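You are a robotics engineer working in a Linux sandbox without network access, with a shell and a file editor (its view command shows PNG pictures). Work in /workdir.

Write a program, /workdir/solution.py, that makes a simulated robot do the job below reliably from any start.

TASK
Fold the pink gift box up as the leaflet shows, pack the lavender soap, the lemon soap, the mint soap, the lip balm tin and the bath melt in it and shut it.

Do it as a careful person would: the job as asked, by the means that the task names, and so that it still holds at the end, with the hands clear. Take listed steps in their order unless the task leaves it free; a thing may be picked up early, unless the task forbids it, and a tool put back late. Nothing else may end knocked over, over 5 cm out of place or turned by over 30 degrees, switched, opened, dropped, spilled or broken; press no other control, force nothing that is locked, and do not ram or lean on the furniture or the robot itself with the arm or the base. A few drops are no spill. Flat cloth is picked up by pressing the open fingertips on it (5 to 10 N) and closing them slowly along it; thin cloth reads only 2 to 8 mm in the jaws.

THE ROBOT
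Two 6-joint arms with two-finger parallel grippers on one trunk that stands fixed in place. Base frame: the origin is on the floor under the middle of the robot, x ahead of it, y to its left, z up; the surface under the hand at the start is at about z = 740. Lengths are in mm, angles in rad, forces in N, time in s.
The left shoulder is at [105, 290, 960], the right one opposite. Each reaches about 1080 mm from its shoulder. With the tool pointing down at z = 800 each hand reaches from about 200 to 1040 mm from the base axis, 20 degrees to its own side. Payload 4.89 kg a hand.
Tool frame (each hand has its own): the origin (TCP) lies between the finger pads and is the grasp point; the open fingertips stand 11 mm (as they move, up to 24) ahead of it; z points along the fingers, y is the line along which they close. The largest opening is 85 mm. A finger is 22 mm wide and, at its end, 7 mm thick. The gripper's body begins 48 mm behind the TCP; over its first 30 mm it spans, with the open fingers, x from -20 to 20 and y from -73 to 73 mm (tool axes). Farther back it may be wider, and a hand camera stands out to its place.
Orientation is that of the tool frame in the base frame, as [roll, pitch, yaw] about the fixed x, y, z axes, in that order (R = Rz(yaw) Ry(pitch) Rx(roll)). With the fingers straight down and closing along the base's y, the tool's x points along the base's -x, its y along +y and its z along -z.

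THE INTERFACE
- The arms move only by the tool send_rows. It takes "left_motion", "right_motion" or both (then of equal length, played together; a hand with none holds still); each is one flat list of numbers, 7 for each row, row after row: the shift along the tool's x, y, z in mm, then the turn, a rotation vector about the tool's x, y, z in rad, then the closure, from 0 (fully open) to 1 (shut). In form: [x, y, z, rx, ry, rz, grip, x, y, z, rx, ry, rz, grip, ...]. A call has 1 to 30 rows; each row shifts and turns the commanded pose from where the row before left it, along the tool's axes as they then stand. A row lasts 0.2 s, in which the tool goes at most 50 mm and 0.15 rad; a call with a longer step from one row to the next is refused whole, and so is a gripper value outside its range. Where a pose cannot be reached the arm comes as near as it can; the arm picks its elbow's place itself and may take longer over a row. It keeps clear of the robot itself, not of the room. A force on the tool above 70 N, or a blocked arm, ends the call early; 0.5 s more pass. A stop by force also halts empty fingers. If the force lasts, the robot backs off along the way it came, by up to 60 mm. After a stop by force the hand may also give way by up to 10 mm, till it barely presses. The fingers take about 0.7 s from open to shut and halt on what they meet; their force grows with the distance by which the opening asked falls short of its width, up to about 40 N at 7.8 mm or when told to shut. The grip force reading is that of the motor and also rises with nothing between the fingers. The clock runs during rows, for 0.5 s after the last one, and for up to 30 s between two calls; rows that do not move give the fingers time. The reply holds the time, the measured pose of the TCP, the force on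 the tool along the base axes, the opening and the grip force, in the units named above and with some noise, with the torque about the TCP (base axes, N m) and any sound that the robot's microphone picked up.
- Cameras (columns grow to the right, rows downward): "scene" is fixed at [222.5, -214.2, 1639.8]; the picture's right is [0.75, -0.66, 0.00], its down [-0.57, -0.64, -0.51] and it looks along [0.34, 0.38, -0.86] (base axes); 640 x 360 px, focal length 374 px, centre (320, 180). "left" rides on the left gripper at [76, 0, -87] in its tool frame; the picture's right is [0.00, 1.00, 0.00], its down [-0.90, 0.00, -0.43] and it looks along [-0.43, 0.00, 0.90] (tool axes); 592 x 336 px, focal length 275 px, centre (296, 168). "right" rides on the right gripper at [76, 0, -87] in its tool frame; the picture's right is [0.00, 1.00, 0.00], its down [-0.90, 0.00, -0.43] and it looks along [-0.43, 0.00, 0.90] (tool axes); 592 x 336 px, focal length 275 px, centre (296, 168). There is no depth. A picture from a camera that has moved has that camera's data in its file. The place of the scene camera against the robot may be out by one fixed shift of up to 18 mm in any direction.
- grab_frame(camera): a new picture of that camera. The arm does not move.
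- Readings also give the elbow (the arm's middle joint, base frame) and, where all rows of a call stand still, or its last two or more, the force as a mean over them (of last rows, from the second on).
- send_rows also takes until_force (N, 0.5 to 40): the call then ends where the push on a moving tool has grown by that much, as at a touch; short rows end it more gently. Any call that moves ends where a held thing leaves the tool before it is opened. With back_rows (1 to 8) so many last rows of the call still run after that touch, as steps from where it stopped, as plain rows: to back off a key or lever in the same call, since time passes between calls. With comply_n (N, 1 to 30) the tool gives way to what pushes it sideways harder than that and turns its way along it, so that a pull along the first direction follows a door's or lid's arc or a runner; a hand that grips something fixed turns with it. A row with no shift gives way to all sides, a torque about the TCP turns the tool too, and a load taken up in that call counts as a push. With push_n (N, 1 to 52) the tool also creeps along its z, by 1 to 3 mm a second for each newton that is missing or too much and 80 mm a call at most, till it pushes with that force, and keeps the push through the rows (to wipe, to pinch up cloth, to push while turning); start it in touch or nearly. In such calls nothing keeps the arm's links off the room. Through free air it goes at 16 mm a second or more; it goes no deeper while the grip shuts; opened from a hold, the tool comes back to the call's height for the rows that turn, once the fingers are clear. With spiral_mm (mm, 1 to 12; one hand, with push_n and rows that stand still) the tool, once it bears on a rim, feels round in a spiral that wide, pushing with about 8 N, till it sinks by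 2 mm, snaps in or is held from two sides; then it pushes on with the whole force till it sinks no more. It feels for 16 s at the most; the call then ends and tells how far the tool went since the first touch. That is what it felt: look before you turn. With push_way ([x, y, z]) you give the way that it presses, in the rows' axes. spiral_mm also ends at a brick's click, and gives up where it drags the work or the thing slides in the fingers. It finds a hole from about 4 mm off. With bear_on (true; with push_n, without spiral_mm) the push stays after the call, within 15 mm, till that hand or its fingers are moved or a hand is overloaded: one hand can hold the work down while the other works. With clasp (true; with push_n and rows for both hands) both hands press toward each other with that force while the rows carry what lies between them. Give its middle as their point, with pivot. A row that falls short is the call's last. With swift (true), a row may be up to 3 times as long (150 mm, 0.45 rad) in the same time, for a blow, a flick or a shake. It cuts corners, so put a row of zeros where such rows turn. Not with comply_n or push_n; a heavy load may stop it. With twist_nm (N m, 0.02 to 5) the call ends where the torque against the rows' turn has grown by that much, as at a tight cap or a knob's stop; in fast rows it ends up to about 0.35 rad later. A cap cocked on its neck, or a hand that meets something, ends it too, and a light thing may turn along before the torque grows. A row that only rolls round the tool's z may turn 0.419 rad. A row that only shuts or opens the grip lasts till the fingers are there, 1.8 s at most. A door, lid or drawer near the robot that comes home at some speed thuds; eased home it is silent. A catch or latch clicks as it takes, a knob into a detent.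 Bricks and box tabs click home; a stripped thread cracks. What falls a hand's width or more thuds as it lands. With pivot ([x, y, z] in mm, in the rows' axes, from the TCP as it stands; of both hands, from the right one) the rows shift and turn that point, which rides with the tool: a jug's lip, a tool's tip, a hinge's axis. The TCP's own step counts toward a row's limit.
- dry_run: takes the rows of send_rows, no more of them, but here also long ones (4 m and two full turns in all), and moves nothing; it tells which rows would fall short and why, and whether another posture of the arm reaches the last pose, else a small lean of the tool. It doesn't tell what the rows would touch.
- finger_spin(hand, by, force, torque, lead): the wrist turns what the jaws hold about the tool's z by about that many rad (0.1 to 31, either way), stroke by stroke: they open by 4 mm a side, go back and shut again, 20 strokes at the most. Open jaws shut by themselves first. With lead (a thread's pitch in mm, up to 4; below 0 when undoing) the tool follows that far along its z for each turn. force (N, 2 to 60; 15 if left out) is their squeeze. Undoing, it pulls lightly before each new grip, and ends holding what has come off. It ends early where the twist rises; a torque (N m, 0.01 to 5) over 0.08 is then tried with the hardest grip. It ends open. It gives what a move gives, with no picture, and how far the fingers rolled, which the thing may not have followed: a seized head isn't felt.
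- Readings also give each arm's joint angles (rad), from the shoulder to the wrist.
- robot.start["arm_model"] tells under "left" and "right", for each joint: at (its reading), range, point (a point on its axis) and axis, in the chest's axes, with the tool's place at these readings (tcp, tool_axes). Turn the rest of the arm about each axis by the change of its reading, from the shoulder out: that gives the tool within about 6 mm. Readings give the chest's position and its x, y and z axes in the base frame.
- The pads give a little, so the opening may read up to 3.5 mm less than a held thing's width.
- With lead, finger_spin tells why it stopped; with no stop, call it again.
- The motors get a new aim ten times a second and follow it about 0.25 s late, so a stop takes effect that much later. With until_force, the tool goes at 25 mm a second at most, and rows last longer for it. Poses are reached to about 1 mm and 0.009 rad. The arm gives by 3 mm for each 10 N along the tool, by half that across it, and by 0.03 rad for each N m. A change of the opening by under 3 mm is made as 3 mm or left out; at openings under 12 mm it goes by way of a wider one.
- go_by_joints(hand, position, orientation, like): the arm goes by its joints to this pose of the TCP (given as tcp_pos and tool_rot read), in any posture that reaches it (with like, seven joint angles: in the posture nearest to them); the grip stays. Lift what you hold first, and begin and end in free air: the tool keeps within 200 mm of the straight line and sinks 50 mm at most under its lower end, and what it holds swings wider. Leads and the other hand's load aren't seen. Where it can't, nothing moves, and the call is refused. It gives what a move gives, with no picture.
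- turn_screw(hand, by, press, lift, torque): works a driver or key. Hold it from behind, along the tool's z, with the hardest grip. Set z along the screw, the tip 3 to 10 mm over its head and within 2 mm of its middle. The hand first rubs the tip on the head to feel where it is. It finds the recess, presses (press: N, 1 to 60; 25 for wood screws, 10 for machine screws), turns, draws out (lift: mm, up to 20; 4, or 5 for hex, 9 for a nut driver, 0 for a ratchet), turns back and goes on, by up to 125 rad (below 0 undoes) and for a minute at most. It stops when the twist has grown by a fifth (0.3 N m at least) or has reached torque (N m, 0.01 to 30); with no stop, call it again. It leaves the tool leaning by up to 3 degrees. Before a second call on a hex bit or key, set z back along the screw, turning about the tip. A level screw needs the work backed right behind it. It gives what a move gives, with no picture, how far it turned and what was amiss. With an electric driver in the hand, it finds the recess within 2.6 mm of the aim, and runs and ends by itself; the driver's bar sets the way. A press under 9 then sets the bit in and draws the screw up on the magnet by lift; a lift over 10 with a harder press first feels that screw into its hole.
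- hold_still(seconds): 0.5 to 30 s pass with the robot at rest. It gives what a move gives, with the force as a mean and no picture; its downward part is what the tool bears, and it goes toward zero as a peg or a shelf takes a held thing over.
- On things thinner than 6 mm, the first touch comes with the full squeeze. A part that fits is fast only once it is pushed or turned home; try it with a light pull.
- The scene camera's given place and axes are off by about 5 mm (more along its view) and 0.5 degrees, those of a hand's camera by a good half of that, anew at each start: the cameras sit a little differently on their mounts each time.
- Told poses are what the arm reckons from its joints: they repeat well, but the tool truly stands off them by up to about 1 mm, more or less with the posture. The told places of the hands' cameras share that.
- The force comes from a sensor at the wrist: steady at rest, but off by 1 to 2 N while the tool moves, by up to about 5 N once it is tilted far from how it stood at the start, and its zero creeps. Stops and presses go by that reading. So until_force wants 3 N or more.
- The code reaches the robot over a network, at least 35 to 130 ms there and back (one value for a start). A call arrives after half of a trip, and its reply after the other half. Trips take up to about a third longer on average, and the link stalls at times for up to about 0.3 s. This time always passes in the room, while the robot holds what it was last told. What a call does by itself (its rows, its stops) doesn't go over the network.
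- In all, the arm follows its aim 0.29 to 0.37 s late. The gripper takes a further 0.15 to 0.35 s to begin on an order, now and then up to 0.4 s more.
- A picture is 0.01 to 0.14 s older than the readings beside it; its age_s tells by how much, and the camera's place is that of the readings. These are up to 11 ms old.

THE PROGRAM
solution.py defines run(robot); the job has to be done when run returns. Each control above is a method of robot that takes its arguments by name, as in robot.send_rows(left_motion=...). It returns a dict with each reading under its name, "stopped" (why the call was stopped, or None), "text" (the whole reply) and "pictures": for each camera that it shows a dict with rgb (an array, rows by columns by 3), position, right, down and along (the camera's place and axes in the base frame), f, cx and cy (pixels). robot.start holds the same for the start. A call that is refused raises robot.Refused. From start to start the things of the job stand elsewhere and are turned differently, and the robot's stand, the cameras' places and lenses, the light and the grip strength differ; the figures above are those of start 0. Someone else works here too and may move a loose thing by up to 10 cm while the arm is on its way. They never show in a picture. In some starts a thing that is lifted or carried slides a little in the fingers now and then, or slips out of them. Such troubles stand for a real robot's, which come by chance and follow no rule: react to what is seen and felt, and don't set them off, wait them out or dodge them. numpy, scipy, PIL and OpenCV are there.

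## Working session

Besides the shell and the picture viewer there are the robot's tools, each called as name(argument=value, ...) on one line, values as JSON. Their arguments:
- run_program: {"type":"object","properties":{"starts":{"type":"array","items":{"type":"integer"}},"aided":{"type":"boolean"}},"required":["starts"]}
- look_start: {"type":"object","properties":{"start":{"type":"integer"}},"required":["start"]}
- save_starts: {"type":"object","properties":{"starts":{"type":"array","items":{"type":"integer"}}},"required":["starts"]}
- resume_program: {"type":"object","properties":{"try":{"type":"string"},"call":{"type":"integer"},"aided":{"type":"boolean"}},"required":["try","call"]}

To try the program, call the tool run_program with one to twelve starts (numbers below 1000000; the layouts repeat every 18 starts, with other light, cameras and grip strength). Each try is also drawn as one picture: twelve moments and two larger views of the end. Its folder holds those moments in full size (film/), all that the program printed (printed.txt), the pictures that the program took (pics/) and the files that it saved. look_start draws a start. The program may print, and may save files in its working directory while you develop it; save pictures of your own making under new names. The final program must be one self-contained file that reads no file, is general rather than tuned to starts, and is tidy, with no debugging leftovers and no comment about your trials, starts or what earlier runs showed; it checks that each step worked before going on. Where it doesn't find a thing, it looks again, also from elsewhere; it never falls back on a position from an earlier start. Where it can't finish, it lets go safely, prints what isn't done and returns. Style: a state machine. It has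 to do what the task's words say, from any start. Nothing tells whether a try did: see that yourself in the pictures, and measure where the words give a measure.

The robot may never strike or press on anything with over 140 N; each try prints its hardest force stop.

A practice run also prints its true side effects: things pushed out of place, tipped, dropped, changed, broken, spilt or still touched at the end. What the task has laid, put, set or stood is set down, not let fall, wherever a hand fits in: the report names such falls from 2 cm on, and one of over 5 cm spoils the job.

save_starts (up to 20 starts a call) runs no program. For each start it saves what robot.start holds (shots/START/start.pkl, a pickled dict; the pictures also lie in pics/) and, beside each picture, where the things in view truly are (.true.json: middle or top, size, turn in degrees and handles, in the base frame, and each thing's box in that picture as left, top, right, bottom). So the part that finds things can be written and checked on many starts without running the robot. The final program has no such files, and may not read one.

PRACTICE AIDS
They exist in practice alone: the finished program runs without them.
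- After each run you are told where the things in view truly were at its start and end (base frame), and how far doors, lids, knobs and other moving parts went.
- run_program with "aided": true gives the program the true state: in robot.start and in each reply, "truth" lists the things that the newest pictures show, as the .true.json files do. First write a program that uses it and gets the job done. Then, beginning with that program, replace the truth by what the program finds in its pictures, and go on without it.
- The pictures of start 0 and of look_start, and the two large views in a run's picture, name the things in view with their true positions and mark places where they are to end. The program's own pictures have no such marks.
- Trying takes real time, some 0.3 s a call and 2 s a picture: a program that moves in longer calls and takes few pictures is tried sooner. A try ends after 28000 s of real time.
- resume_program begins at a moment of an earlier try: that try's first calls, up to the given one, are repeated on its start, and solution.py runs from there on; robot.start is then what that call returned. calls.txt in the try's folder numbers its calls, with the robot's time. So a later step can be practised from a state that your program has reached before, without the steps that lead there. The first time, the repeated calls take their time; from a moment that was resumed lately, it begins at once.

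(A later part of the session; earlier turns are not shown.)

run_program(starts=[30,48,18,19,34,20,21,22,25,26,29,35], aided=true)

```text
start 30: the program ran to its end; ended at 716 s after 345 calls; force stops 0; side effects: none; picture: runs/035_start30/film.png
truly, at the start (base frame, mm): pink gift box middle [472.0, 88.0, 741.0], turned -54.0 degrees; lavender soap middle [255.0, -179.0, 753.0], turned -91.0 degrees; pink gift box inside top [474.0, 89.0, 743.0], turned -54.0 degrees; lemon soap middle [255.0, -261.0, 753.0], turned -91.0 degrees; mint soap middle [319.0, -179.0, 753.0], turned -91.0 degrees; lip balm tin middle [321.0, -262.0, 753.0], turned -91.0 degrees; bath melt middle [383.0, -220.0, 753.0], turned -91.0 degrees; yellow towel middle [574.0, -524.0, 765.0], its own corners [[614.0, -465.0, 747.0], [674.0, -597.0, 757.0], [570.0, -567.0, 813.0], [490.0, -465.0, 747.0]], 30% lying open; small towel tub middle [600.0, -525.0, 762.0], turned -90.0 degrees; pink gift box right side middle [540.0, -6.0, 741.0], turned to 0.0 degrees (shut 90.0, open 0.0); pink gift box right back ear middle [621.0, 53.0, 741.0], turned to 0.0 degrees (shut 90.0, open 0.0); pink gift box back wall middle [554.0, 147.0, 741.0], turned to -0.0 degrees (shut 90.0, open 0.0); pink gift box right front ear middle [457.0, -66.0, 741.0], turned to -0.0 degrees (shut 90.0, open 0.0); pink gift box right lid wing middle [695.0, 120.0, 741.0], turned to 0.0 degrees (shut 90.0, open 0.0); pink gift box front wall middle [391.0, 28.0, 741.0], turned to -0.0 degrees (shut 90.0, open 0.0); pink gift box lid middle [631.0, 203.0, 741.0], turned to 0.0 degrees (shut 90.0, open 0.0)
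truly, at the end (base frame, mm): pink gift box middle [419.0, 102.0, 741.0], turned -69.0 degrees; pink gift box right lid wing middle [452.0, 24.0, 772.0], turned to 98.0 degrees (shut 90.0, open 0.0); pink gift box left lid wing middle [392.0, 182.0, 772.0], turned to 98.2 degrees (shut 90.0, open 0.0); pink gift box right side middle [452.0, 16.0, 766.0], turned to 89.1 degrees (shut 90.0, open 0.0); pink gift box left side middle [386.0, 188.0, 766.0], turned to 89.1 degrees (shut 90.0, open 0.0); pink gift box lid middle [425.0, 104.0, 790.0], turned to 91.5 degrees (shut 90.0, open 0.0); pink gift box wall top middle [350.0, 76.0, 790.0], turned to 88.5 degrees (shut 90.0, open 0.0); pink gift box back wall middle [491.0, 129.0, 766.0], turned to 87.8 degrees (shut 90.0, open 0.0); pink gift box lid flap middle [358.0, 78.0, 772.0], turned to 88.1 degrees (shut 90.0, open 0.0); pink gift box inner wall middle [354.0, 77.0, 766.0], turned to 90.6 degrees (shut 90.0, open 0.0); pink gift box front wall middle [347.0, 74.0, 766.0], turned to 89.4 degrees (shut 90.0, open 0.0); white treat tray middle [319.0, -219.0, 747.0], turned -91.0 degrees; gift box leaflet middle [876.0, 85.0, 873.0], turned -88.0 degrees
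truly, parts that move: pink gift box right side turns from 90 (shut) to 0 (open) degrees: 0 at the start, 0 to 159.8 on the way, 89.1 at the end; pink gift box right back ear turns from 90 (shut) to 0 (open) degrees: 0 at the start, -75.1 to 159.1 on the way, 89.4 at the end; pink gift box back wall turns from 90 (shut) to 0 (open) degrees: -0 at the start, -0.2 to 90.6 on the way, 87.8 at the end; pink gift box right front ear turns from 90 (shut) to 0 (open) degrees: -0 at the start, -75.1 to 161.8 on the way, 89.6 at the end; pink gift box right lid wing turns from 90 (shut) to 0 (open) degrees: 0 at the start, 0 to 172 on the way, 98 at the end; pink gift box front wall turns from 90 (shut) to 0 (open) degrees: -0 at the start, -0 to 90.6 on the way, 89.4 at the end; pink gift box lid turns from 90 (shut) to 0 (open) degrees: 0 at the start, -0.6 to 91.5 on the way, 91.5 at the end; pink gift box left lid wing turns from 90 (shut) to 0 (open) degrees: 0 at the start, 0 to 172 on the way, 98.2 at the end

start 48: the program ran to its end; ended at 656 s after 319 calls; force stops 0; side effects: none; picture: runs/035_start48/film.png
truly, at the start (base frame, mm): pink gift box middle [472.0, 88.0, 741.0], turned -54.0 degrees; lavender soap middle [255.0, -178.0, 753.0], turned -91.0 degrees; pink gift box inside top [474.0, 89.0, 743.0], turned -54.0 degrees; lemon soap middle [255.0, -260.0, 753.0], turned -91.0 degrees; mint soap middle [319.0, -179.0, 753.0], turned -91.0 degrees; lip balm tin middle [321.0, -262.0, 753.0], turned -91.0 degrees; bath melt middle [383.0, -220.0, 753.0], turned -91.0 degrees; yellow towel middle [574.0, -524.0, 765.0], its own corners [[614.0, -464.0, 747.0], [674.0, -597.0, 757.0], [571.0, -566.0, 813.0], [490.0,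 -464.0, 747.0]], 30% lying open; small towel tub middle [600.0, -525.0, 762.0], turned -90.0 degrees; pink gift box right back ear middle [621.0, 53.0, 741.0], turned to 0.0 degrees (shut 90.0, open 0.0); pink gift box right side middle [540.0, -6.0, 741.0], turned to 0.0 degrees (shut 90.0, open 0.0); pink gift box back wall middle [554.0, 147.0, 741.0], turned to -0.0 degrees (shut 90.0, open 0.0); white treat tray middle [319.0, -219.0, 747.0], turned -91.0 degrees; pink gift box right lid wing middle [695.0, 120.0, 741.0], turned to 0.0 degrees (shut 90.0, open 0.0); pink gift box lid middle [631.0, 203.0, 741.0], turned to 0.0 degrees (shut 90.0, open 0.0); pink gift box right front ear middle [457.0, -66.0, 741.0], turned to -0.0 degrees (shut 90.0, open 0.0)
truly, at the end (base frame, mm): pink gift box middle [421.0, 100.0, 741.0], turned -65.0 degrees; lavender soap middle [309.0, -158.0, 767.0], turned -138.0 degrees; pink gift box inside top [423.0, 101.0, 743.0], turned -65.0 degrees; lemon soap middle [252.0, -264.0, 753.0], turned -90.0 degrees; mint soap middle [328.0, -190.0, 753.0], turned -103.0 degrees; lip balm tin middle [319.0, -265.0, 753.0], turned -90.0 degrees; bath melt middle [381.0, -222.0, 753.0], turned -90.0 degrees; white treat tray middle [317.0, -221.0, 747.0], turned -90.0 degrees; pink gift box wall top middle [355.0, 69.0, 790.0], turned to 88.3 degrees (shut 90.0, open 0.0); pink gift box front wall middle [352.0, 67.0, 766.0], turned to 89.4 degrees (shut 90.0, open 0.0); pink gift box inner wall middle [358.0, 70.0, 766.0], turned to 90.9 degrees (shut 90.0, open 0.0); pink gift box right side middle [460.0, 17.0, 766.0], turned to 89.2 degrees (shut 90.0, open 0.0); pink gift box right back ear middle [517.0, 74.0, 766.0], turned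 to 84.9 degrees (shut 90.0, open 0.0); pink gift box left side middle [382.0, 183.0, 766.0], turned to 90.2 degrees (shut 90.0, open 0.0); pink gift box right lid wing middle [604.0, 93.0, 832.0], turned to 98.3 degrees (shut 90.0, open 0.0); pink gift box left lid wing middle [532.0, 245.0, 832.0], turned to 98.2 degrees (shut 90.0, open 0.0)
truly, parts that move: pink gift box right back ear turns from 90 (shut) to 0 (open) degrees: 0 at the start, -75.3 to 161.6 on the way, 84.9 at the end; pink gift box right side turns from 90 (shut) to 0 (open) degrees: 0 at the start, 0 to 159.9 on the way, 89.2 at the end; pink gift box back wall turns from 90 (shut) to 0 (open) degrees: -0 at the start, -0 to 85.6 on the way, 38.1 at the end; pink gift box right lid wing turns from 90 (shut) to 0 (open) degrees: 0 at the start, 0 to 172 on the way, 98.3 at the end; pink gift box lid turns from 90 (shut) to 0 (open) degrees: 0 at the start, 0 to 4 on the way, 0.2 at the end; pink gift box right front ear turns from 90 (shut) to 0 (open) degrees: -0 at the start, -75.4 to 163.4 on the way, 89.6 at the end; pink gift box left lid wing turns from 90 (shut) to 0 (open) degrees: 0 at the start, 0 to 172 on the way, 98.2 at the end; pink gift box left back ear turns from 90 (shut) to 0 (open) degrees: 0 at the start, -76.2 to 160.1 on the way, 86.1 at the end

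start 18: the program ran to its end; ended at 810 s after 420 calls; force stops 0; side effects: gb mint was dropped, not set down; mint soap was let fall 5 cm into its place; picture: runs/035_start18/film.png
truly, at the start (base frame, mm): pink gift box middle [579.0, 308.0, 741.0], turned -38.0 degrees; lavender soap middle [619.0, -43.0, 753.0], turned 123.0 degrees; pink gift box inside top [580.0, 309.0, 743.0], turned -38.0 degrees; lemon soap middle [575.0, 26.0, 753.0], turned 123.0 degrees; mint soap middle [565.0, -77.0, 753.0], turned 123.0 degrees; lip balm tin middle [519.0, -8.0, 753.0], turned 123.0 degrees; bath melt middle [490.0, -78.0, 753.0], turned 123.0 degrees; pink gift box back wall middle [641.0, 387.0, 741.0], turned to -0.0 degrees (shut 90.0, open 0.0); pink gift box left back ear middle [549.0, 458.0, 741.0], turned to 0.0 degrees (shut 90.0, open 0.0); pink gift box left side middle [488.0, 379.0, 741.0], turned to 0.0 degrees (shut 90.0, open 0.0); white treat tray middle [544.0, -43.0, 747.0], turned 123.0 degrees; pink gift box lid middle [700.0, 463.0, 741.0], turned to 0.0 degrees (shut 90.0, open 0.0); pink gift box left lid wing middle [619.0, 530.0, 741.0], turned to 0.0 degrees (shut 90.0, open 0.0); pink gift box front wall middle [516.0, 229.0, 741.0], turned to -0.0 degrees (shut 90.0, open 0.0); pink gift box right back ear middle [731.0, 316.0, 741.0], turned to 0.0 degrees (shut 90.0, open 0.0); pink gift box right side middle [670.0, 237.0, 741.0], turned to 0.0 degrees (shut 90.0, open 0.0)
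truly, at the end (base frame, mm): pink gift box middle [439.0, 205.0, 741.0], turned -69.0 degrees; lavender soap middle [472.0, 216.0, 752.0], turned 22.0 degrees; pink gift box inside top [440.0, 206.0, 743.0], turned -69.0 degrees; lemon soap middle [476.0, 166.0, 752.0], turned 111.0 degrees; mint soap middle [532.0, 86.0, 763.0], turned 124.0 degrees; lip balm tin middle [519.0, -7.0, 753.0], turned 123.0 degrees; bath melt middle [491.0, -77.0, 753.0], turned 123.0 degrees; pink gift box right lid wing middle [619.0, 182.0, 833.0], turned to 98.1 degrees (shut 90.0, open 0.0); pink gift box right side middle [471.0, 119.0, 766.0], turned to 89.2 degrees (shut 90.0, open 0.0); pink gift box right back ear middle [532.0, 171.0, 766.0], turned to 85.0 degrees (shut 90.0, open 0.0); pink gift box lid middle [597.0, 265.0, 817.0], turned to 0.0 degrees (shut 90.0, open 0.0); pink gift box lid flap middle [645.0, 282.0, 881.0], turned to 64.0 degrees (shut 90.0, open 0.0); pink gift box back wall middle [528.0, 238.0, 757.0], turned to 39.1 degrees (shut 90.0, open 0.0); white treat tray middle [544.0, -42.0, 747.0], turned 123.0 degrees; pink gift box wall top middle [370.0, 179.0, 790.0], turned to 87.2 degrees (shut 90.0, open 0.0); pink gift box inner wall middle [373.0, 181.0, 766.0], turned to 91.9 degrees (shut 90.0, open 0.0)
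truly, parts that move: pink gift box back wall turns from 90 (shut) to 0 (open) degrees: -0 at the start, -0.3 to 87.5 on the way, 39.1 at the end; pink gift box left back ear turns from 90 (shut) to 0 (open) degrees: 0 at the start, -73.6 to 160.8 on the way, 86.5 at the end; pink gift box left side turns from 90 (shut) to 0 (open) degrees: 0 at the start, 0 to 159.4 on the way, 90.4 at the end; pink gift box lid turns from 90 (shut) to 0 (open) degrees: 0 at the start, 0 to 2.6 on the way, 0 at the end; pink gift box left lid wing turns from 90 (shut) to 0 (open) degrees: 0 at the start, 0 to 172 on the way, 98.2 at the end; pink gift box front wall turns from 90 (shut) to 0 (open) degrees: -0 at the start, -0.1 to 90.6 on the way, 89.4 at the end; pink gift box right back ear turns from 90 (shut) to 0 (open) degrees: 0 at the start, -73.6 to 162.5 on the way, 85 at the end; pink gift box right side turns from 90 (shut) to 0 (open) degrees: 0 at the start, 0 to 159.4 on the way, 89.2 at the end

start 19: the program ran to its end; ended at 684 s after 332 calls; force stops 0; side effects: none; picture: runs/035_start19/film.png
truly, at the start (base frame, mm): pink gift box middle [439.0, 111.0, 741.0], turned -75.0 degrees; lavender soap middle [430.0, -253.0, 753.0], turned 78.0 degrees; pink gift box inside top [441.0, 111.0, 743.0], turned -75.0 degrees; lemon soap middle [448.0, -173.0, 753.0], turned 78.0 degrees; mint soap middle [367.0, -240.0, 753.0], turned 78.0 degrees; lip balm tin middle [383.0, -158.0, 753.0], turned 78.0 degrees; bath melt middle [313.0, -187.0, 753.0], turned 78.0 degrees; yellow towel middle [574.0, -474.0, 765.0], its own corners [[614.0, -414.0, 747.0], [674.0, -547.0, 757.0], [571.0, -516.0, 813.0], [490.0, -414.0, 747.0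]], 30% lying open; small towel tub middle [600.0, -475.0, 762.0], turned -90.0 degrees; pink gift box right back ear middle [567.0, 26.0, 741.0], turned to 0.0 degrees (shut 90.0, open 0.0); pink gift box back wall middle [536.0, 138.0, 741.0], turned to -0.0 degrees (shut 90.0, open 0.0); pink gift box right lid wing middle [659.0, 62.0, 741.0], turned to 0.0 degrees (shut 90.0, open 0.0); pink gift box right side middle [470.0, -1.0, 741.0], turned to 0.0 degrees (shut 90.0, open 0.0); pink gift box lid middle [629.0, 163.0, 741.0], turned to 0.0 degrees (shut 90.0, open 0.0); pink gift box left back ear middle [505.0, 249.0, 741.0], turned to 0.0 degrees (shut 90.0, open 0.0); pink gift box right front ear middle [371.0, -28.0, 741.0], turned to -0.0 degrees (shut 90.0, open 0.0)
truly, at the end (base frame, mm): pink gift box right lid wing middle [467.0, 40.0, 771.0], turned to 97.7 degrees (shut 90.0, open 0.0); pink gift box left lid wing middle [380.0, 185.0, 771.0], turned to 98.0 degrees (shut 90.0, open 0.0); pink gift box right side middle [468.0, 32.0, 766.0], turned to 89.2 degrees (shut 90.0, open 0.0); pink gift box left side middle [374.0, 189.0, 766.0], turned to 90.0 degrees (shut 90.0, open 0.0); pink gift box lid middle [426.0, 114.0, 789.0], turned to 91.7 degrees (shut 90.0, open 0.0); pink gift box wall top middle [358.0, 73.0, 790.0], turned to 87.6 degrees (shut 90.0, open 0.0); pink gift box back wall middle [487.0, 150.0, 766.0], turned to 88.8 degrees (shut 90.0, open 0.0); pink gift box lid flap middle [364.0, 77.0, 769.0], turned to 88.2 degrees (shut 90.0, open 0.0); pink gift box inner wall middle [361.0, 75.0, 766.0], turned to 91.6 degrees (shut 90.0, open 0.0); pink gift box front wall middle [355.0, 71.0, 766.0], turned to 89.4 degrees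 (shut 90.0, open 0.0); white treat tray middle [376.0, -201.0, 747.0], turned 78.0 degrees; gift box leaflet middle [875.0, 201.0, 873.0], turned -94.0 degrees
truly, parts that move: pink gift box right back ear turns from 90 (shut) to 0 (open) degrees: 0 at the start, -73.3 to 161.7 on the way, 89.5 at the end; pink gift box back wall turns from 90 (shut) to 0 (open) degrees: -0 at the start, -0.2 to 90.5 on the way, 88.8 at the end; pink gift box right lid wing turns from 90 (shut) to 0 (open) degrees: 0 at the start, 0 to 172 on the way, 97.7 at the end; pink gift box right side turns from 90 (shut) to 0 (open) degrees: 0 at the start, 0 to 159.3 on the way, 89.2 at the end; pink gift box lid turns from 90 (shut) to 0 (open) degrees: 0 at the start, 0 to 91.7 on the way, 91.7 at the end; pink gift box left back ear turns from 90 (shut) to 0 (open) degrees: 0 at the start, -76.4 to 161.9 on the way, 89.5 at the end; pink gift box right front ear turns from 90 (shut) to 0 (open) degrees: -0 at the start, -73.4 to 162.1 on the way, 89.6 at the end; pink gift box left lid wing turns from 90 (shut) to 0 (open) degrees: 0 at the start, 0 to 172 on the way, 98 at the end

start 34: the program ran to its end; ended at 1143 s after 597 calls; force stops 0; side effects: none; picture: runs/035_start34/film.png
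truly, at the start (base frame, mm): pink gift box middle [451.0, 358.0, 741.0], turned -82.0 degrees; lavender soap middle [422.0, -78.0, 753.0], turned -16.0 degrees; pink gift box inside top [453.0, 358.0, 743.0], turned -82.0 degrees; lemon soap middle [501.0, -100.0, 753.0], turned -16.0 degrees; mint soap middle [440.0, -16.0, 753.0], turned -16.0 degrees; lip balm tin middle [520.0, -37.0, 753.0], turned -16.0 degrees; bath melt middle [496.0, 34.0, 753.0], turned -16.0 degrees; pink gift box back wall middle [551.0, 371.0, 741.0], turned to -0.0 degrees (shut 90.0, open 0.0); pink gift box left back ear middle [535.0, 485.0, 741.0], turned to 0.0 degrees (shut 90.0, open 0.0); pink gift box lid middle [646.0, 384.0, 741.0], turned to 0.0 degrees (shut 90.0, open 0.0); pink gift box right back ear middle [565.0, 257.0, 741.0], turned to 0.0 degrees (shut 90.0, open 0.0); pink gift box left side middle [436.0, 473.0, 741.0], turned to 0.0 degrees (shut 90.0, open 0.0); pink gift box right side middle [466.0, 243.0, 741.0], turned to 0.0 degrees (shut 90.0, open 0.0); pink gift box left lid wing middle [635.0, 488.0, 741.0], turned to 0.0 degrees (shut 90.0, open 0.0); pink gift box right lid wing middle [662.0, 280.0, 741.0], turned to 0.0 degrees (shut 90.0, open 0.0); pink gift box front wall middle [351.0, 345.0, 741.0], turned to -0.0 degrees (shut 90.0, open 0.0)
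truly, at the end (base frame, mm): pink gift box middle [439.0, 233.0, 741.0], turned -70.0 degrees; lavender soap middle [473.0, 245.0, 752.0], turned -159.0 degrees; pink gift box inside top [441.0, 234.0, 743.0], turned -70.0 degrees; lemon soap middle [477.0, 192.0, 752.0], turned -70.0 degrees; mint soap middle [441.0, 286.0, 752.0], turned -69.0 degrees; lip balm tin middle [391.0, 208.0, 764.0], turned -68.0 degrees; bath melt middle [402.0, 253.0, 752.0], turned -57.0 degrees; pink gift box left lid wing middle [561.0, 368.0, 832.0], turned to 98.4 degrees (shut 90.0, open 0.0); pink gift box wall top middle [370.0, 208.0, 790.0], turned to 87.2 degrees (shut 90.0, open 0.0); pink gift box left side middle [407.0, 319.0, 766.0], turned to 90.0 degrees (shut 90.0, open 0.0); pink gift box lid flap middle [647.0, 310.0, 879.0], turned to 64.4 degrees (shut 90.0, open 0.0); pink gift box left back ear middle [487.0, 320.0, 765.0], turned to 85.9 degrees (shut 90.0, open 0.0); pink gift box lid middle [599.0, 292.0, 816.0], turned to 0.2 degrees (shut 90.0, open 0.0); pink gift box inner wall middle [374.0, 209.0, 766.0], turned to 92.0 degrees (shut 90.0, open 0.0); pink gift box front wall middle [367.0, 206.0, 766.0], turned to 89.4 degrees (shut 90.0, open 0.0); pink gift box right lid wing middle [620.0, 210.0, 832.0], turned to 98.2 degrees (shut 90.0, open 0.0)
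truly, parts that move: pink gift box back wall turns from 90 (shut) to 0 (open) degrees: -0 at the start, -0 to 85.6 on the way, 38.3 at the end; pink gift box left back ear turns from 90 (shut) to 0 (open) degrees: 0 at the start, -75.5 to 162.4 on the way, 85.9 at the end; pink gift box lid turns from 90 (shut) to 0 (open) degrees: 0 at the start, 0 to 3.4 on the way, 0.2 at the end; pink gift box right back ear turns from 90 (shut) to 0 (open) degrees: 0 at the start, -74.8 to 161.8 on the way, 84.9 at the end; pink gift box left side turns from 90 (shut) to 0 (open) degrees: 0 at the start, 0 to 159.9 on the way, 90 at the end; pink gift box right side turns from 90 (shut) to 0 (open) degrees: 0 at the start, 0 to 159.7 on the way, 89.2 at the end; pink gift box left lid wing turns from 90 (shut) to 0 (open) degrees: 0 at the start, 0 to 172 on the way, 98.4 at the end; pink gift box right lid wing turns from 90 (shut) to 0 (open) degrees: 0 at the start, 0 to 172 on the way, 98.2 at the end

start 20: the program ran to its end; ended at 623 s after 307 calls; force stops 0; side effects: none; picture: runs/035_start20/film.png
truly, at the start (base frame, mm): pink gift box middle [477.0, 178.0, 741.0], turned -69.0 degrees; lavender soap middle [491.0, -245.0, 753.0], turned 95.0 degrees; pink gift box inside top [479.0, 178.0, 743.0], turned -69.0 degrees; lemon soap middle [484.0, -163.0, 753.0], turned 95.0 degrees; mint soap middle [427.0, -251.0, 753.0], turned 95.0 degrees; lip balm tin middle [418.0, -168.0, 753.0], turned 95.0 degrees; bath melt middle [360.0, -217.0, 753.0], turned 95.0 degrees; pink gift box right side middle [519.0, 70.0, 741.0], turned to 0.0 degrees (shut 90.0, open 0.0); pink gift box right back ear middle [613.0, 107.0, 741.0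], turned to 0.0 degrees (shut 90.0, open 0.0); pink gift box back wall middle [571.0, 214.0, 741.0], turned to -0.0 degrees (shut 90.0, open 0.0); pink gift box right front ear middle [424.0, 33.0, 741.0], turned to -0.0 degrees (shut 90.0, open 0.0); pink gift box right lid wing middle [701.0, 152.0, 741.0], turned to 0.0 degrees (shut 90.0, open 0.0); pink gift box front wall middle [383.0, 141.0, 741.0], turned to -0.0 degrees (shut 90.0, open 0.0); pink gift box lid middle [660.0, 249.0, 741.0], turned to 0.0 degrees (shut 90.0, open 0.0); pink gift box wall top middle [358.0, 131.0, 741.0], turned to -0.0 degrees (shut 90.0, open 0.0); pink gift box left side middle [435.0, 285.0, 741.0], turned to 0.0 degrees (shut 90.0, open 0.0)
truly, at the end (base frame, mm): pink gift box right lid wing middle [514.0, 100.0, 771.0], turned to 98.0 degrees (shut 90.0, open 0.0); pink gift box left lid wing middle [451.0, 257.0, 771.0], turned to 97.8 degrees (shut 90.0, open 0.0); pink gift box right side middle [514.0, 92.0, 766.0], turned to 89.2 degrees (shut 90.0, open 0.0); pink gift box left side middle [445.0, 262.0, 766.0], turned to 89.2 degrees (shut 90.0, open 0.0); pink gift box lid middle [486.0, 179.0, 789.0], turned to 92.2 degrees (shut 90.0, open 0.0); pink gift box wall top middle [411.0, 149.0, 790.0], turned to 87.3 degrees (shut 90.0, open 0.0); pink gift box back wall middle [551.0, 206.0, 766.0], turned to 88.1 degrees (shut 90.0, open 0.0); pink gift box lid flap middle [419.0, 152.0, 769.0], turned to 87.6 degrees (shut 90.0, open 0.0); pink gift box inner wall middle [415.0, 151.0, 766.0], turned to 91.9 degrees (shut 90.0, open 0.0); pink gift box front wall middle [408.0, 148.0, 766.0], turned to 89.4 degrees (shut 90.0, open 0.0); gift box leaflet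 middle [914.0, 160.0, 873.0], turned -93.0 degrees; white treat tray middle [424.0, -211.0, 747.0], turned 95.0 degrees
truly, parts that move: pink gift box right side turns from 90 (shut) to 0 (open) degrees: 0 at the start, 0 to 159.8 on the way, 89.2 at the end; pink gift box right back ear turns from 90 (shut) to 0 (open) degrees: 0 at the start, -75.1 to 158.2 on the way, 89.5 at the end; pink gift box back wall turns from 90 (shut) to 0 (open) degrees: -0 at the start, -0.4 to 90.5 on the way, 88.1 at the end; pink gift box right front ear turns from 90 (shut) to 0 (open) degrees: -0 at the start, -75.1 to 161.8 on the way, 89.6 at the end; pink gift box right lid wing turns from 90 (shut) to 0 (open) degrees: 0 at the start, 0 to 172 on the way, 98 at the end; pink gift box front wall turns from 90 (shut) to 0 (open) degrees: -0 at the start, -0 to 90.6 on the way, 89.4 at the end; pink gift box lid turns from 90 (shut) to 0 (open) degrees: 0 at the start, 0 to 92.2 on the way, 92.2 at the end; pink gift box wall top turns from 90 (shut) to 0 (open) degrees: -0 at the start, -0 to 87.4 on the way, 87.3 at the end

start 21: the program ran to its end; ended at 653 s after 336 calls; force stops 0; side effects: gb lavender was dropped, not set down; lavender soap was let fall 7 cm into its place; picture: runs/035_start21/film.png
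truly, at the start (base frame, mm): pink gift box middle [440.0, 227.0, 741.0], turned -44.0 degrees; lavender soap middle [401.0, -226.0, 753.0], turned -14.0 degrees; pink gift box inside top [441.0, 229.0, 743.0], turned -44.0 degrees; lemon soap middle [481.0, -245.0, 753.0], turned -14.0 degrees; mint soap middle [416.0, -163.0, 753.0], turned -14.0 degrees; lip balm tin middle [497.0, -181.0, 753.0], turned -14.0 degrees; bath melt middle [470.0, -111.0, 753.0], turned -14.0 degrees; pink gift box right lid wing middle [654.0, 299.0, 741.0], turned to 0.0 degrees (shut 90.0, open 0.0); gift box leaflet middle [880.0, 200.0, 873.0], turned -87.0 degrees; pink gift box lid flap middle [638.0, 435.0, 741.0], turned to 0.0 degrees (shut 90.0, open 0.0); pink gift box lid middle [576.0, 370.0, 741.0], turned to 0.0 degrees (shut 90.0, open 0.0); pink gift box right back ear middle [593.0, 220.0, 741.0], turned to 0.0 degrees (shut 90.0, open 0.0); yellow towel middle [574.0, -474.0, 765.0], its own corners [[614.0, -415.0, 747.0], [674.0, -547.0, 757.0], [570.0, -517.0, 813.0], [490.0, -415.0, 747.0]], 30% lying open; white treat tray middle [455.0, -173.0, 747.0], turned -14.0 degrees; small towel tub middle [600.0, -475.0, 762.0], turned -90.0 degrees; pink gift box back wall middle [510.0, 300.0, 741.0], turned to -0.0 degrees (shut 90.0, open 0.0)
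truly, at the end (base frame, mm): pink gift box right lid wing middle [516.0, 110.0, 772.0], turned to 97.6 degrees (shut 90.0, open 0.0); pink gift box left lid wing middle [405.0, 237.0, 772.0], turned to 97.8 degrees (shut 90.0, open 0.0); pink gift box right side middle [518.0, 102.0, 766.0], turned to 89.3 degrees (shut 90.0, open 0.0); pink gift box left side middle [397.0, 240.0, 766.0], turned to 90.2 degrees (shut 90.0, open 0.0); pink gift box lid middle [463.0, 175.0, 790.0], turned to 92.4 degrees (shut 90.0, open 0.0); pink gift box wall top middle [402.0, 122.0, 790.0], turned to 88.8 degrees (shut 90.0, open 0.0); pink gift box back wall middle [516.0, 222.0, 766.0], turned to 87.4 degrees (shut 90.0, open 0.0); pink gift box lid flap middle [408.0, 128.0, 770.0], turned to 87.2 degrees (shut 90.0, open 0.0); pink gift box inner wall middle [405.0, 125.0, 766.0], turned to 90.4 degrees (shut 90.0, open 0.0); pink gift box front wall middle [400.0, 120.0, 766.0], turned to 89.4 degrees (shut 90.0, open 0.0); gift box leaflet middle [880.0, 200.0, 873.0], turned -87.0 degrees; white treat tray middle [455.0, -173.0, 747.0], turned -14.0 degrees
truly, parts that move: pink gift box right lid wing turns from 90 (shut) to 0 (open) degrees: 0 at the start, 0 to 172 on the way, 97.6 at the end; pink gift box lid flap turns from 90 (shut) to 0 (open) degrees: 0 at the start, 0 to 120.8 on the way, 87.2 at the end; pink gift box lid turns from 90 (shut) to 0 (open) degrees: 0 at the start, 0 to 92.4 on the way, 92.4 at the end; pink gift box right back ear turns from 90 (shut) to 0 (open) degrees: 0 at the start, -74.4 to 160.9 on the way, 89.4 at the end; pink gift box back wall turns from 90 (shut) to 0 (open) degrees: -0 at the start, -0.3 to 90.5 on the way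, 87.4 at the end; pink gift box left back ear turns from 90 (shut) to 0 (open) degrees: 0 at the start, -76.3 to 161.6 on the way, 89.4 at the end; pink gift box left lid wing turns from 90 (shut) to 0 (open) degrees: 0 at the start, 0 to 172 on the way, 97.8 at the end; pink gift box right side turns from 90 (shut) to 0 (open) degrees: 0 at the start, 0 to 159.6 on the way, 89.3 at the end

start 22: the program ran to its end; ended at 800 s after 394 calls; force stops 0; side effects: none; picture: runs/035_start22/film.png
truly, at the start (base frame, mm): pink gift box middle [446.0, 215.0, 741.0], turned -78.0 degrees; lavender soap middle [334.0, -142.0, 753.0], turned -69.0 degrees; pink gift box inside top [448.0, 215.0, 743.0], turned -78.0 degrees; lemon soap middle [363.0, -219.0, 753.0], turned -69.0 degrees; mint soap middle [394.0, -119.0, 753.0], turned -69.0 degrees; lip balm tin middle [425.0, -196.0, 753.0], turned -69.0 degrees; bath melt middle [468.0, -134.0, 753.0], turned -69.0 degrees; pink gift box lid middle [638.0, 256.0, 741.0], turned to 0.0 degrees (shut 90.0, open 0.0); pink gift box lid flap middle [727.0, 276.0, 741.0], turned to 0.0 degrees (shut 90.0, open 0.0); pink gift box left lid wing middle [618.0, 360.0, 741.0], turned to 0.0 degrees (shut 90.0, open 0.0); pink gift box back wall middle [545.0, 236.0, 741.0], turned to -0.0 degrees (shut 90.0, open 0.0); pink gift box right lid wing middle [663.0, 154.0, 741.0], turned to 0.0 degrees (shut 90.0, open 0.0); pink gift box left back ear middle [519.0, 349.0, 741.0], turned to 0.0 degrees (shut 90.0, open 0.0); pink gift box right back ear middle [569.0, 123.0, 741.0], turned to 0.0 degrees (shut 90.0, open 0.0); pink gift box left side middle [422.0, 328.0, 741.0], turned to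 0.0 degrees (shut 90.0, open 0.0); pink gift box right side middle [471.0, 101.0, 741.0], turned to 0.0 degrees (shut 90.0, open 0.0)
truly, at the end (base frame, mm): pink gift box middle [470.0, 175.0, 741.0], turned -70.0 degrees; lavender soap middle [503.0, 188.0, 752.0], turned -159.0 degrees; pink gift box inside top [472.0, 175.0, 743.0], turned -70.0 degrees; lemon soap middle [508.0, 135.0, 752.0], turned -69.0 degrees; mint soap middle [473.0, 229.0, 752.0], turned -69.0 degrees; lip balm tin middle [465.0, -110.0, 753.0], turned -5.0 degrees; bath melt middle [370.0, -149.0, 753.0], turned -71.0 degrees; pink gift box left lid wing middle [594.0, 310.0, 830.0], turned to 98.2 degrees (shut 90.0, open 0.0); pink gift box left side middle [439.0, 261.0, 766.0], turned to 89.2 degrees (shut 90.0, open 0.0); pink gift box wall top middle [401.0, 149.0, 790.0], turned to 87.1 degrees (shut 90.0, open 0.0); pink gift box left back ear middle [519.0, 262.0, 766.0], turned to 85.1 degrees (shut 90.0, open 0.0); pink gift box inner wall middle [405.0, 151.0, 766.0], turned to 92.1 degrees (shut 90.0, open 0.0); pink gift box front wall middle [398.0, 148.0, 766.0], turned to 89.4 degrees (shut 90.0, open 0.0); pink gift box lid flap middle [681.0, 252.0, 877.0], turned to 64.5 degrees (shut 90.0, open 0.0); pink gift box lid middle [631.0, 234.0, 814.0], turned to 0.1 degrees (shut 90.0, open 0.0); pink gift box back wall middle [560.0, 208.0, 756.0], turned to 37.3 degrees (shut 90.0, open 0.0)
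truly, parts that move: pink gift box lid turns from 90 (shut) to 0 (open) degrees: 0 at the start, 0 to 5.3 on the way, 0.1 at the end; pink gift box lid flap turns from 90 (shut) to 0 (open) degrees: 0 at the start, 0 to 118.3 on the way, 64.5 at the end; pink gift box left lid wing turns from 90 (shut) to 0 (open) degrees: 0 at the start, 0 to 172 on the way, 98.2 at the end; pink gift box back wall turns from 90 (shut) to 0 (open) degrees: -0 at the start, -0 to 84.1 on the way, 37.3 at the end; pink gift box right lid wing turns from 90 (shut) to 0 (open) degrees: 0 at the start, 0 to 172 on the way, 98.2 at the end; pink gift box left back ear turns from 90 (shut) to 0 (open) degrees: 0 at the start, -76.1 to 163.3 on the way, 85.1 at the end; pink gift box right back ear turns from 90 (shut) to 0 (open) degrees: 0 at the start, -73.3 to 159.3 on the way, 84.7 at the end; pink gift box left side turns from 90 (shut) to 0 (open) degrees: 0 at the start, 0 to 160.1 on the way, 89.2 at the end

start 25: the program ran to its end; ended at 707 s after 350 calls; force stops 0; side effects: none; picture: runs/035_start25/film.png
truly, at the start (base frame, mm): pink gift box middle [514.0, 164.0, 741.0], turned -2.0 degrees; lavender soap middle [553.0, -291.0, 753.0], turned 84.0 degrees; pink gift box inside top [514.0, 166.0, 743.0], turned -2.0 degrees; lemon soap middle [562.0, -209.0, 753.0], turned 84.0 degrees; mint soap middle [490.0, -284.0, 753.0], turned 84.0 degrees; lip balm tin middle [497.0, -201.0, 753.0], turned 84.0 degrees; bath melt middle [430.0, -237.0, 753.0], turned 84.0 degrees; yellow towel middle [624.0, -524.0, 765.0], its own corners [[664.0, -464.0, 747.0], [724.0, -597.0, 757.0], [621.0, -566.0, 813.0], [540.0, -464.0, 747.0]],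 30% lying open; pink gift box front wall middle [511.0, 63.0, 741.0], turned to -0.0 degrees (shut 90.0, open 0.0); small towel tub middle [650.0, -525.0, 762.0], turned -90.0 degrees; pink gift box wall top middle [510.0, 36.0, 741.0], turned to -0.0 degrees (shut 90.0, open 0.0); pink gift box right side middle [630.0, 160.0, 741.0], turned to 0.0 degrees (shut 90.0, open 0.0); pink gift box right front ear middle [626.0, 57.0, 741.0], turned to -0.0 degrees (shut 90.0, open 0.0); pink gift box inner wall middle [509.0, 9.0, 741.0], turned to 0.0 degrees (shut 90.0, open 0.0); pink gift box back wall middle [517.0, 265.0, 741.0], turned to -0.0 degrees (shut 90.0, open 0.0); pink gift box left side middle [398.0, 168.0, 741.0], turned to 0.0 degrees (shut 90.0, open 0.0)
truly, at the end (base frame, mm): pink gift box left lid wing middle [428.0, 190.0, 770.0], turned to 98.0 degrees (shut 90.0, open 0.0); pink gift box right lid wing middle [486.0, 32.0, 770.0], turned to 97.7 degrees (shut 90.0, open 0.0); pink gift box left side middle [422.0, 196.0, 766.0], turned to 89.5 degrees (shut 90.0, open 0.0); pink gift box right side middle [486.0, 24.0, 766.0], turned to 89.3 degrees (shut 90.0, open 0.0); pink gift box lid middle [460.0, 112.0, 788.0], turned to 92.3 degrees (shut 90.0, open 0.0); pink gift box wall top middle [385.0, 84.0, 790.0], turned to 88.8 degrees (shut 90.0, open 0.0); pink gift box back wall middle [526.0, 137.0, 766.0], turned to 88.8 degrees (shut 90.0, open 0.0); pink gift box lid flap middle [392.0, 87.0, 767.0], turned to 87.7 degrees (shut 90.0, open 0.0); pink gift box inner wall middle [389.0, 86.0, 766.0], turned to 90.4 degrees (shut 90.0, open 0.0); pink gift box front wall middle [382.0, 83.0, 766.0], turned to 89.4 degrees (shut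 90.0, open 0.0); white treat tray middle [494.0, -244.0, 747.0], turned 84.0 degrees; gift box leaflet middle [914.0, 81.0, 873.0], turned -84.0 degrees
truly, parts that move: pink gift box front wall turns from 90 (shut) to 0 (open) degrees: -0 at the start, -0 to 90.5 on the way, 89.4 at the end; pink gift box wall top turns from 90 (shut) to 0 (open) degrees: -0 at the start, -0 to 88.9 on the way, 88.8 at the end; pink gift box right side turns from 90 (shut) to 0 (open) degrees: 0 at the start, 0 to 159 on the way, 89.3 at the end; pink gift box right front ear turns from 90 (shut) to 0 (open) degrees: -0 at the start, -72.6 to 164.1 on the way, 89.6 at the end; pink gift box inner wall turns from 90 (shut) to 0 (open) degrees: 0 at the start, 0 to 129.6 on the way, 90.4 at the end; pink gift box back wall turns from 90 (shut) to 0 (open) degrees: -0 at the start, -0.1 to 90.5 on the way, 88.8 at the end; pink gift box left side turns from 90 (shut) to 0 (open) degrees: 0 at the start, 0 to 159.7 on the way, 89.5 at the end; pink gift box lid turns from 90 (shut) to 0 (open) degrees: 0 at the start, 0 to 92.3 on the way, 92.3 at the end

start 26: the program ran to its end; ended at 603 s after 278 calls; force stops 0; side effects: gb tray was pushed out of place; gb lavender was dropped, not set down; picture: runs/035_start26/film.png
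truly, at the start (base frame, mm): pink gift box middle [532.0, 132.0, 741.0], turned -97.0 degrees; lavender soap middle [644.0, -142.0, 753.0], turned 147.0 degrees; pink gift box inside top [533.0, 132.0, 743.0], turned -97.0 degrees; lemon soap middle [575.0, -98.0, 753.0], turned 147.0 degrees; mint soap middle [610.0, -196.0, 753.0], turned 147.0 degrees; lip balm tin middle [539.0, -153.0, 753.0], turned 147.0 degrees; bath melt middle [541.0, -228.0, 753.0], turned 147.0 degrees; pink gift box left side middle [545.0, 247.0, 741.0], turned to 0.0 degrees (shut 90.0, open 0.0); pink gift box left back ear middle [644.0, 235.0, 741.0], turned to 0.0 degrees (shut 90.0, open 0.0); white treat tray middle [576.0, -174.0, 747.0], turned 147.0 degrees; pink gift box back wall middle [632.0, 120.0, 741.0], turned to -0.0 degrees (shut 90.0, open 0.0); pink gift box left front ear middle [443.0, 258.0, 741.0], turned to -0.0 degrees (shut 90.0, open 0.0); pink gift box left lid wing middle [742.0, 213.0, 741.0], turned to 0.0 degrees (shut 90.0, open 0.0); pink gift box front wall middle [431.0, 143.0, 741.0], turned to -0.0 degrees (shut 90.0, open 0.0); pink gift box lid middle [726.0, 109.0, 741.0], turned to 0.0 degrees (shut 90.0, open 0.0); pink gift box wall top middle [404.0, 147.0, 741.0], turned to -0.0 degrees (shut 90.0, open 0.0)
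truly, at the end (base frame, mm): pink gift box middle [480.0, 240.0, 741.0], turned -69.0 degrees; lavender soap middle [576.0, 81.0, 772.0], turned -169.0 degrees; pink gift box inside top [482.0, 240.0, 743.0], turned -69.0 degrees; lemon soap middle [514.0, 56.0, 772.0], turned -168.0 degrees; mint soap middle [609.0, 55.0, 759.0], turned -158.0 degrees; lip balm tin middle [518.0, 22.0, 760.0], turned -125.0 degrees; bath melt middle [563.0, 41.0, 761.0], turned -149.0 degrees; pink gift box right lid wing middle [661.0, 219.0, 832.0], turned to 98.2 degrees (shut 90.0, open 0.0); pink gift box lid flap middle [687.0, 319.0, 880.0], turned to 65.1 degrees (shut 90.0, open 0.0); white treat tray middle [539.0, 110.0, 780.0], turned -158.0 degrees; pink gift box lid middle [639.0, 301.0, 816.0], turned to 0.1 degrees (shut 90.0, open 0.0); pink gift box right back ear middle [574.0, 206.0, 766.0], turned to 84.7 degrees (shut 90.0, open 0.0); pink gift box right side middle [513.0, 154.0, 766.0], turned to 89.0 degrees (shut 90.0, open 0.0); pink gift box left lid wing middle [600.0, 376.0, 832.0], turned to 98.3 degrees (shut 90.0, open 0.0); pink gift box back wall middle [570.0, 274.0, 757.0], turned to 38.6 degrees (shut 90.0, open 0.0); pink gift box wall top middle [412.0, 213.0, 790.0], turned to 84.0 degrees (shut 90.0, open 0.0)
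truly, parts that move: pink gift box left side turns from 90 (shut) to 0 (open) degrees: 0 at the start, 0 to 159.8 on the way, 89.6 at the end; pink gift box left back ear turns from 90 (shut) to 0 (open) degrees: 0 at the start, -75.1 to 165.1 on the way, 85.6 at the end; pink gift box back wall turns from 90 (shut) to 0 (open) degrees: -0 at the start, -0.1 to 85.9 on the way, 38.6 at the end; pink gift box left front ear turns from 90 (shut) to 0 (open) degrees: -0 at the start, -75.1 to 163.5 on the way, 89.6 at the end; pink gift box left lid wing turns from 90 (shut) to 0 (open) degrees: 0 at the start, 0 to 172 on the way, 98.3 at the end; pink gift box front wall turns from 90 (shut) to 0 (open) degrees: -0 at the start, -0.1 to 90.6 on the way, 89.4 at the end; pink gift box lid turns from 90 (shut) to 0 (open) degrees: 0 at the start, 0 to 3.3 on the way, 0.1 at the end; pink gift box wall top turns from 90 (shut) to 0 (open) degrees: -0 at the start, -0 to 84 on the way, 84 at the end

start 29: the program ran to its end; ended at 927 s after 436 calls; force stops 1, the hardest at 70 N; side effects: none; picture: runs/035_start29/film.png
truly, at the start (base frame, mm): pink gift box middle [453.0, 192.0, 741.0], turned -105.0 degrees; lavender soap middle [451.0, -79.0, 753.0], turned -153.0 degrees; pink gift box inside top [455.0, 192.0, 743.0], turned -105.0 degrees; lemon soap middle [377.0, -115.0, 753.0], turned -153.0 degrees; mint soap middle [479.0, -136.0, 753.0], turned -153.0 degrees; lip balm tin middle [406.0, -175.0, 753.0], turned -153.0 degrees; bath melt middle [472.0, -211.0, 753.0], turned -153.0 degrees; pink gift box back wall middle [551.0, 167.0, 741.0], turned to -0.0 degrees (shut 90.0, open 0.0); yellow towel middle [624.0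, -424.0, 765.0], its own corners [[664.0, -365.0, 747.0], [724.0, -497.0, 757.0], [620.0, -467.0, 813.0], [540.0, -365.0, 747.0]], 30% lying open; pink gift box left back ear middle [580.0, 279.0, 741.0], turned to 0.0 degrees (shut 90.0, open 0.0); pink gift box left side middle [483.0, 304.0, 741.0], turned to 0.0 degrees (shut 90.0, open 0.0); small towel tub middle [650.0, -425.0, 762.0], turned -90.0 degrees; pink gift box lid middle [643.0, 143.0, 741.0], turned to 0.0 degrees (shut 90.0, open 0.0); pink gift box right back ear middle [521.0, 55.0, 741.0], turned to 0.0 degrees (shut 90.0, open 0.0); pink gift box right side middle [424.0, 80.0, 741.0], turned to 0.0 degrees (shut 90.0, open 0.0); pink gift box left lid wing middle [673.0, 244.0, 741.0], turned to 0.0 degrees (shut 90.0, open 0.0)
truly, at the end (base frame, mm): pink gift box middle [427.0, 339.0, 741.0], turned -70.0 degrees; lavender soap middle [496.0, 246.0, 749.0], turned -160.0 degrees; pink gift box inside top [429.0, 339.0, 743.0], turned -70.0 degrees; lemon soap middle [379.0, -119.0, 753.0], turned -154.0 degrees; lip balm tin middle [407.0, -178.0, 753.0], turned -154.0 degrees; pink gift box right side middle [458.0, 253.0, 766.0], turned to 89.7 degrees (shut 90.0, open 0.0); pink gift box right lid wing middle [610.0, 315.0, 830.0], turned to 98.1 degrees (shut 90.0, open 0.0); pink gift box right back ear middle [520.0, 304.0, 766.0], turned to 85.4 degrees (shut 90.0, open 0.0); pink gift box wall top middle [358.0, 314.0, 790.0], turned to 87.6 degrees (shut 90.0, open 0.0); pink gift box inner wall middle [362.0, 315.0, 766.0], turned to 91.5 degrees (shut 90.0, open 0.0); pink gift box front wall middle [355.0, 312.0, 766.0], turned to 89.4 degrees (shut 90.0, open 0.0); pink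 gift box lid middle [589.0, 398.0, 813.0], turned to -0.5 degrees (shut 90.0, open 0.0); pink gift box back wall middle [517.0, 371.0, 756.0], turned to 37.1 degrees (shut 90.0, open 0.0); pink gift box left lid wing middle [553.0, 474.0, 830.0], turned to 98.2 degrees (shut 90.0, open 0.0); pink gift box lid flap middle [639.0, 416.0, 875.0], turned to 64.8 degrees (shut 90.0, open 0.0); pink gift box left back ear middle [476.0, 425.0, 765.0], turned to 86.2 degrees (shut 90.0, open 0.0)
truly, parts that move: pink gift box back wall turns from 90 (shut) to 0 (open) degrees: -0 at the start, -0.1 to 86.9 on the way, 37.1 at the end; pink gift box left back ear turns from 90 (shut) to 0 (open) degrees: 0 at the start, -76.6 to 163.4 on the way, 86.2 at the end; pink gift box left side turns from 90 (shut) to 0 (open) degrees: 0 at the start, 0 to 160.3 on the way, 90.3 at the end; pink gift box lid turns from 90 (shut) to 0 (open) degrees: 0 at the start, -0.5 to 2.5 on the way, -0.5 at the end; pink gift box right back ear turns from 90 (shut) to 0 (open) degrees: 0 at the start, -75.2 to 159.6 on the way, 85.4 at the end; pink gift box right side turns from 90 (shut) to 0 (open) degrees: 0 at the start, 0 to 159.8 on the way, 89.7 at the end; pink gift box left lid wing turns from 90 (shut) to 0 (open) degrees: 0 at the start, 0 to 172 on the way, 98.2 at the end; pink gift box left front ear turns from 90 (shut) to 0 (open) degrees: -0 at the start, -76.6 to 164.4 on the way, 89.6 at the end

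start 35: the program ran to its end; ended at 804 s after 400 calls; force stops 0; side effects: none; picture: runs/035_start35/film.png
truly, at the start (base frame, mm): pink gift box middle [464.0, 258.0, 741.0], turned -29.0 degrees; lavender soap middle [519.0, -266.0, 753.0], turned 62.0 degrees; pink gift box inside top [465.0, 259.0, 743.0], turned -29.0 degrees; lemon soap middle [558.0, -193.0, 753.0], turned 62.0 degrees; mint soap middle [463.0, -236.0, 753.0], turned 62.0 degrees; lip balm tin middle [500.0, -162.0, 753.0], turned 62.0 degrees; bath melt middle [425.0, -171.0, 753.0], turned 62.0 degrees; pink gift box right side middle [566.0, 202.0, 741.0], turned to 0.0 degrees (shut 90.0, open 0.0); pink gift box right back ear middle [614.0, 290.0, 741.0], turned to 0.0 degrees (shut 90.0, open 0.0); white treat tray middle [481.0, -200.0, 747.0], turned 62.0 degrees; pink gift box right front ear middle [516.0, 113.0, 741.0], turned to -0.0 degrees (shut 90.0, open 0.0); pink gift box back wall middle [513.0, 346.0, 741.0], turned to -0.0 degrees (shut 90.0, open 0.0); pink gift box right lid wing middle [653.0, 382.0, 741.0], turned to 0.0 degrees (shut 90.0, open 0.0); pink gift box front wall middle [416.0, 170.0, 741.0], turned to -0.0 degrees (shut 90.0, open 0.0); pink gift box wall top middle [402.0, 146.0, 741.0], turned to -0.0 degrees (shut 90.0, open 0.0); pink gift box lid middle [559.0, 430.0, 741.0], turned to 0.0 degrees (shut 90.0, open 0.0)
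truly, at the end (base frame, mm): pink gift box left lid wing middle [413.0, 223.0, 769.0], turned to 97.8 degrees (shut 90.0, open 0.0); pink gift box right lid wing middle [522.0, 93.0, 769.0], turned to 97.6 degrees (shut 90.0, open 0.0); pink gift box left side middle [406.0, 226.0, 766.0], turned to 90.2 degrees (shut 90.0, open 0.0); pink gift box right side middle [524.0, 86.0, 766.0], turned to 89.4 degrees (shut 90.0, open 0.0); pink gift box lid middle [469.0, 159.0, 787.0], turned to 92.5 degrees (shut 90.0, open 0.0); pink gift box wall top middle [408.0, 109.0, 790.0], turned to 87.7 degrees (shut 90.0, open 0.0); pink gift box back wall middle [524.0, 205.0, 766.0], turned to 89.3 degrees (shut 90.0, open 0.0); pink gift box lid flap middle [414.0, 113.0, 765.0], turned to 87.6 degrees (shut 90.0, open 0.0); pink gift box inner wall middle [411.0, 111.0, 766.0], turned to 91.5 degrees (shut 90.0, open 0.0); pink gift box front wall middle [406.0, 106.0, 766.0], turned to 89.4 degrees (shut 90.0, open 0.0); gift box leaflet middle [878.0, 166.0, 873.0], turned -93.0 degrees; white treat tray middle [481.0, -200.0, 747.0], turned 62.0 degrees
truly, parts that move: pink gift box right side turns from 90 (shut) to 0 (open) degrees: 0 at the start, 0 to 159.5 on the way, 89.4 at the end; pink gift box right back ear turns from 90 (shut) to 0 (open) degrees: 0 at the start, -74.2 to 162.8 on the way, 89.5 at the end; pink gift box right front ear turns from 90 (shut) to 0 (open) degrees: -0 at the start, -74.2 to 164 on the way, 89.6 at the end; pink gift box back wall turns from 90 (shut) to 0 (open) degrees: -0 at the start, -0.1 to 90.6 on the way, 89.3 at the end; pink gift box right lid wing turns from 90 (shut) to 0 (open) degrees: 0 at the start, 0 to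 172 on the way, 97.6 at the end; pink gift box front wall turns from 90 (shut) to 0 (open) degrees: -0 at the start, -0 to 90.5 on the way, 89.4 at the end; pink gift box wall top turns from 90 (shut) to 0 (open) degrees: -0 at the start, -0 to 87.9 on the way, 87.7 at the end; pink gift box lid turns from 90 (shut) to 0 (open) degrees: 0 at the start, -0.5 to 92.5 on the way, 92.5 at the end
```

```bash
cd /workdir; for s in 30 48 18 19 34 20 21 22 25 26 29 35; do echo "--- $s"; grep -E "Setback|Not done|Not packed|folded, packed|Traceback|DRY" runs/035_start$s/log.txt | cut -c1-130 | uniq -c; done
```

```text
--- 30
      1 Setback while folding the back wall: stopped in row 8 (left hand): the held thing left the tool.
      1   DRY right hand would fall short: row 6 (row 6: the arm would meet the robot's body; short by 40.0 mm and 0.052 rad; no clear pos
      1   DRY right hand would fall short: row 2 (row 2: the arm would meet the robot's body; short by 43.0 mm and 0.035 rad; no clear pos
      1   DRY right hand would fall short: row 2 (row 2: the arm would meet the robot's body; short by 39.0 mm and 0.07 rad; no clear post
      1 Setback while packing the things: DEV DROP of lemon soap.
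      1 Setback while packing the things: DEV DROP of mint soap.
      1 Setback while packing the things: DEV DROP of lip balm tin.
      1 The box is folded, packed and shut.
--- 48
      1 Setback while packing the things: DEV DROP of lavender soap.
      7 Setback while packing the things: the lavender soap is not in the fingers.
      1 Not done: packing the things; shutting the lid.
      1 Not packed: lavender soap, lemon soap, mint soap, lip balm tin, bath melt.
--- 18
      1 Setback while packing the things: DEV DROP of lavender soap.
      1 Setback while packing the things: DEV DROP of mint soap.
      4 Setback while packing the things: the mint soap is not in the fingers.
      1 Setback while packing the things: the mint soap is nowhere to be seen.
      2 Setback while packing the things: the mint soap is not in the fingers.
      1 Not done: packing the things; shutting the lid.
      1 Not packed: mint soap, lip balm tin, bath melt.
--- 19
      1 Setback while packing the things: DEV DROP of lavender soap.
      1 Setback while packing the things: DEV DROP of lemon soap.
      1 Setback while packing the things: DEV DROP of mint soap.
      1 The box is folded, packed and shut.
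--- 34
      5 Setback while packing the things: the lavender soap is not in the fingers.
      1 Setback while packing the things: DEV DROP of lavender soap.
      1 Setback while packing the things: DEV DROP of lemon soap.
      1 Setback while packing the things: DEV DROP of lip balm tin.
      1 Setback while packing the things: DEV DROP of bath melt.
      8 Setback while packing the things: the lip balm tin is nowhere to be seen.
      1 Not done: packing the things; shutting the lid.
      1 Not packed: lip balm tin.
--- 20
      1 Setback while packing the things: DEV DROP of lavender soap.
      1 Setback while packing the things: DEV DROP of mint soap.
      1 The box is folded, packed and shut.
--- 21
      1 Setback while packing the things: DEV DROP of lavender soap.
      1 Setback while packing the things: DEV DROP of mint soap.
      1 Setback while packing the things: DEV DROP of bath melt.
      1 The box is folded, packed and shut.
--- 22
      1 Setback while packing the things: DEV DROP of lemon soap.
      1 Setback while packing the things: DEV DROP of lip balm tin.
      7 Setback while packing the things: the lip balm tin is nowhere to be seen.
      1 Not done: packing the things; shutting the lid.
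      1 Not packed: lip balm tin, bath melt.
--- 25
      1 Setback while packing the things: DEV DROP of lavender soap.
      1 Setback while packing the things: the lip balm tin is not in the fingers.
      1 Setback while packing the things: DEV DROP of lip balm tin.
      1 Setback while packing the things: DEV DROP of bath melt.
      1 The box is folded, packed and shut.
--- 26
      1 Setback while packing the things: DEV DROP of lavender soap.
      1 Setback while packing the things: the lavender soap is not in the fingers.
      6 Setback while packing the things: the box is nowhere to be seen.
      1 Not done: packing the things; shutting the lid.
      1 Not packed: lavender soap, lemon soap, mint soap, lip balm tin, bath melt.
--- 29
      1 Setback while raising the second side: stopped in row 3 (left hand): the force on the tool passed its limit at 70 N (the readings 
      1 Setback while packing the things: DEV DROP of lavender soap.
      7 Setback while packing the things: the box has been moved.
      1 Not done: packing the things; shutting the lid.
      1 Not packed: lavender soap, lemon soap, mint soap, lip balm tin, bath melt.
--- 35
      1 Setback while raising the second side: the panel's edge was not felt.
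      1 Setback while folding the back wall: stopped in row 5 (left hand): the held thing left the tool.
      1 Setback while packing the things: DEV DROP of lavender soap.
      1 Setback while packing the things: the lavender soap is not in the fingers.
      1 Setback while packing the things: the lavender soap lay too close to something and had to be moved first.
      1 Setback while packing the things: DEV DROP of mint soap.
      1 Setback while packing the things: DEV DROP of lip balm tin.
      1 The box is folded, packed and shut.
```

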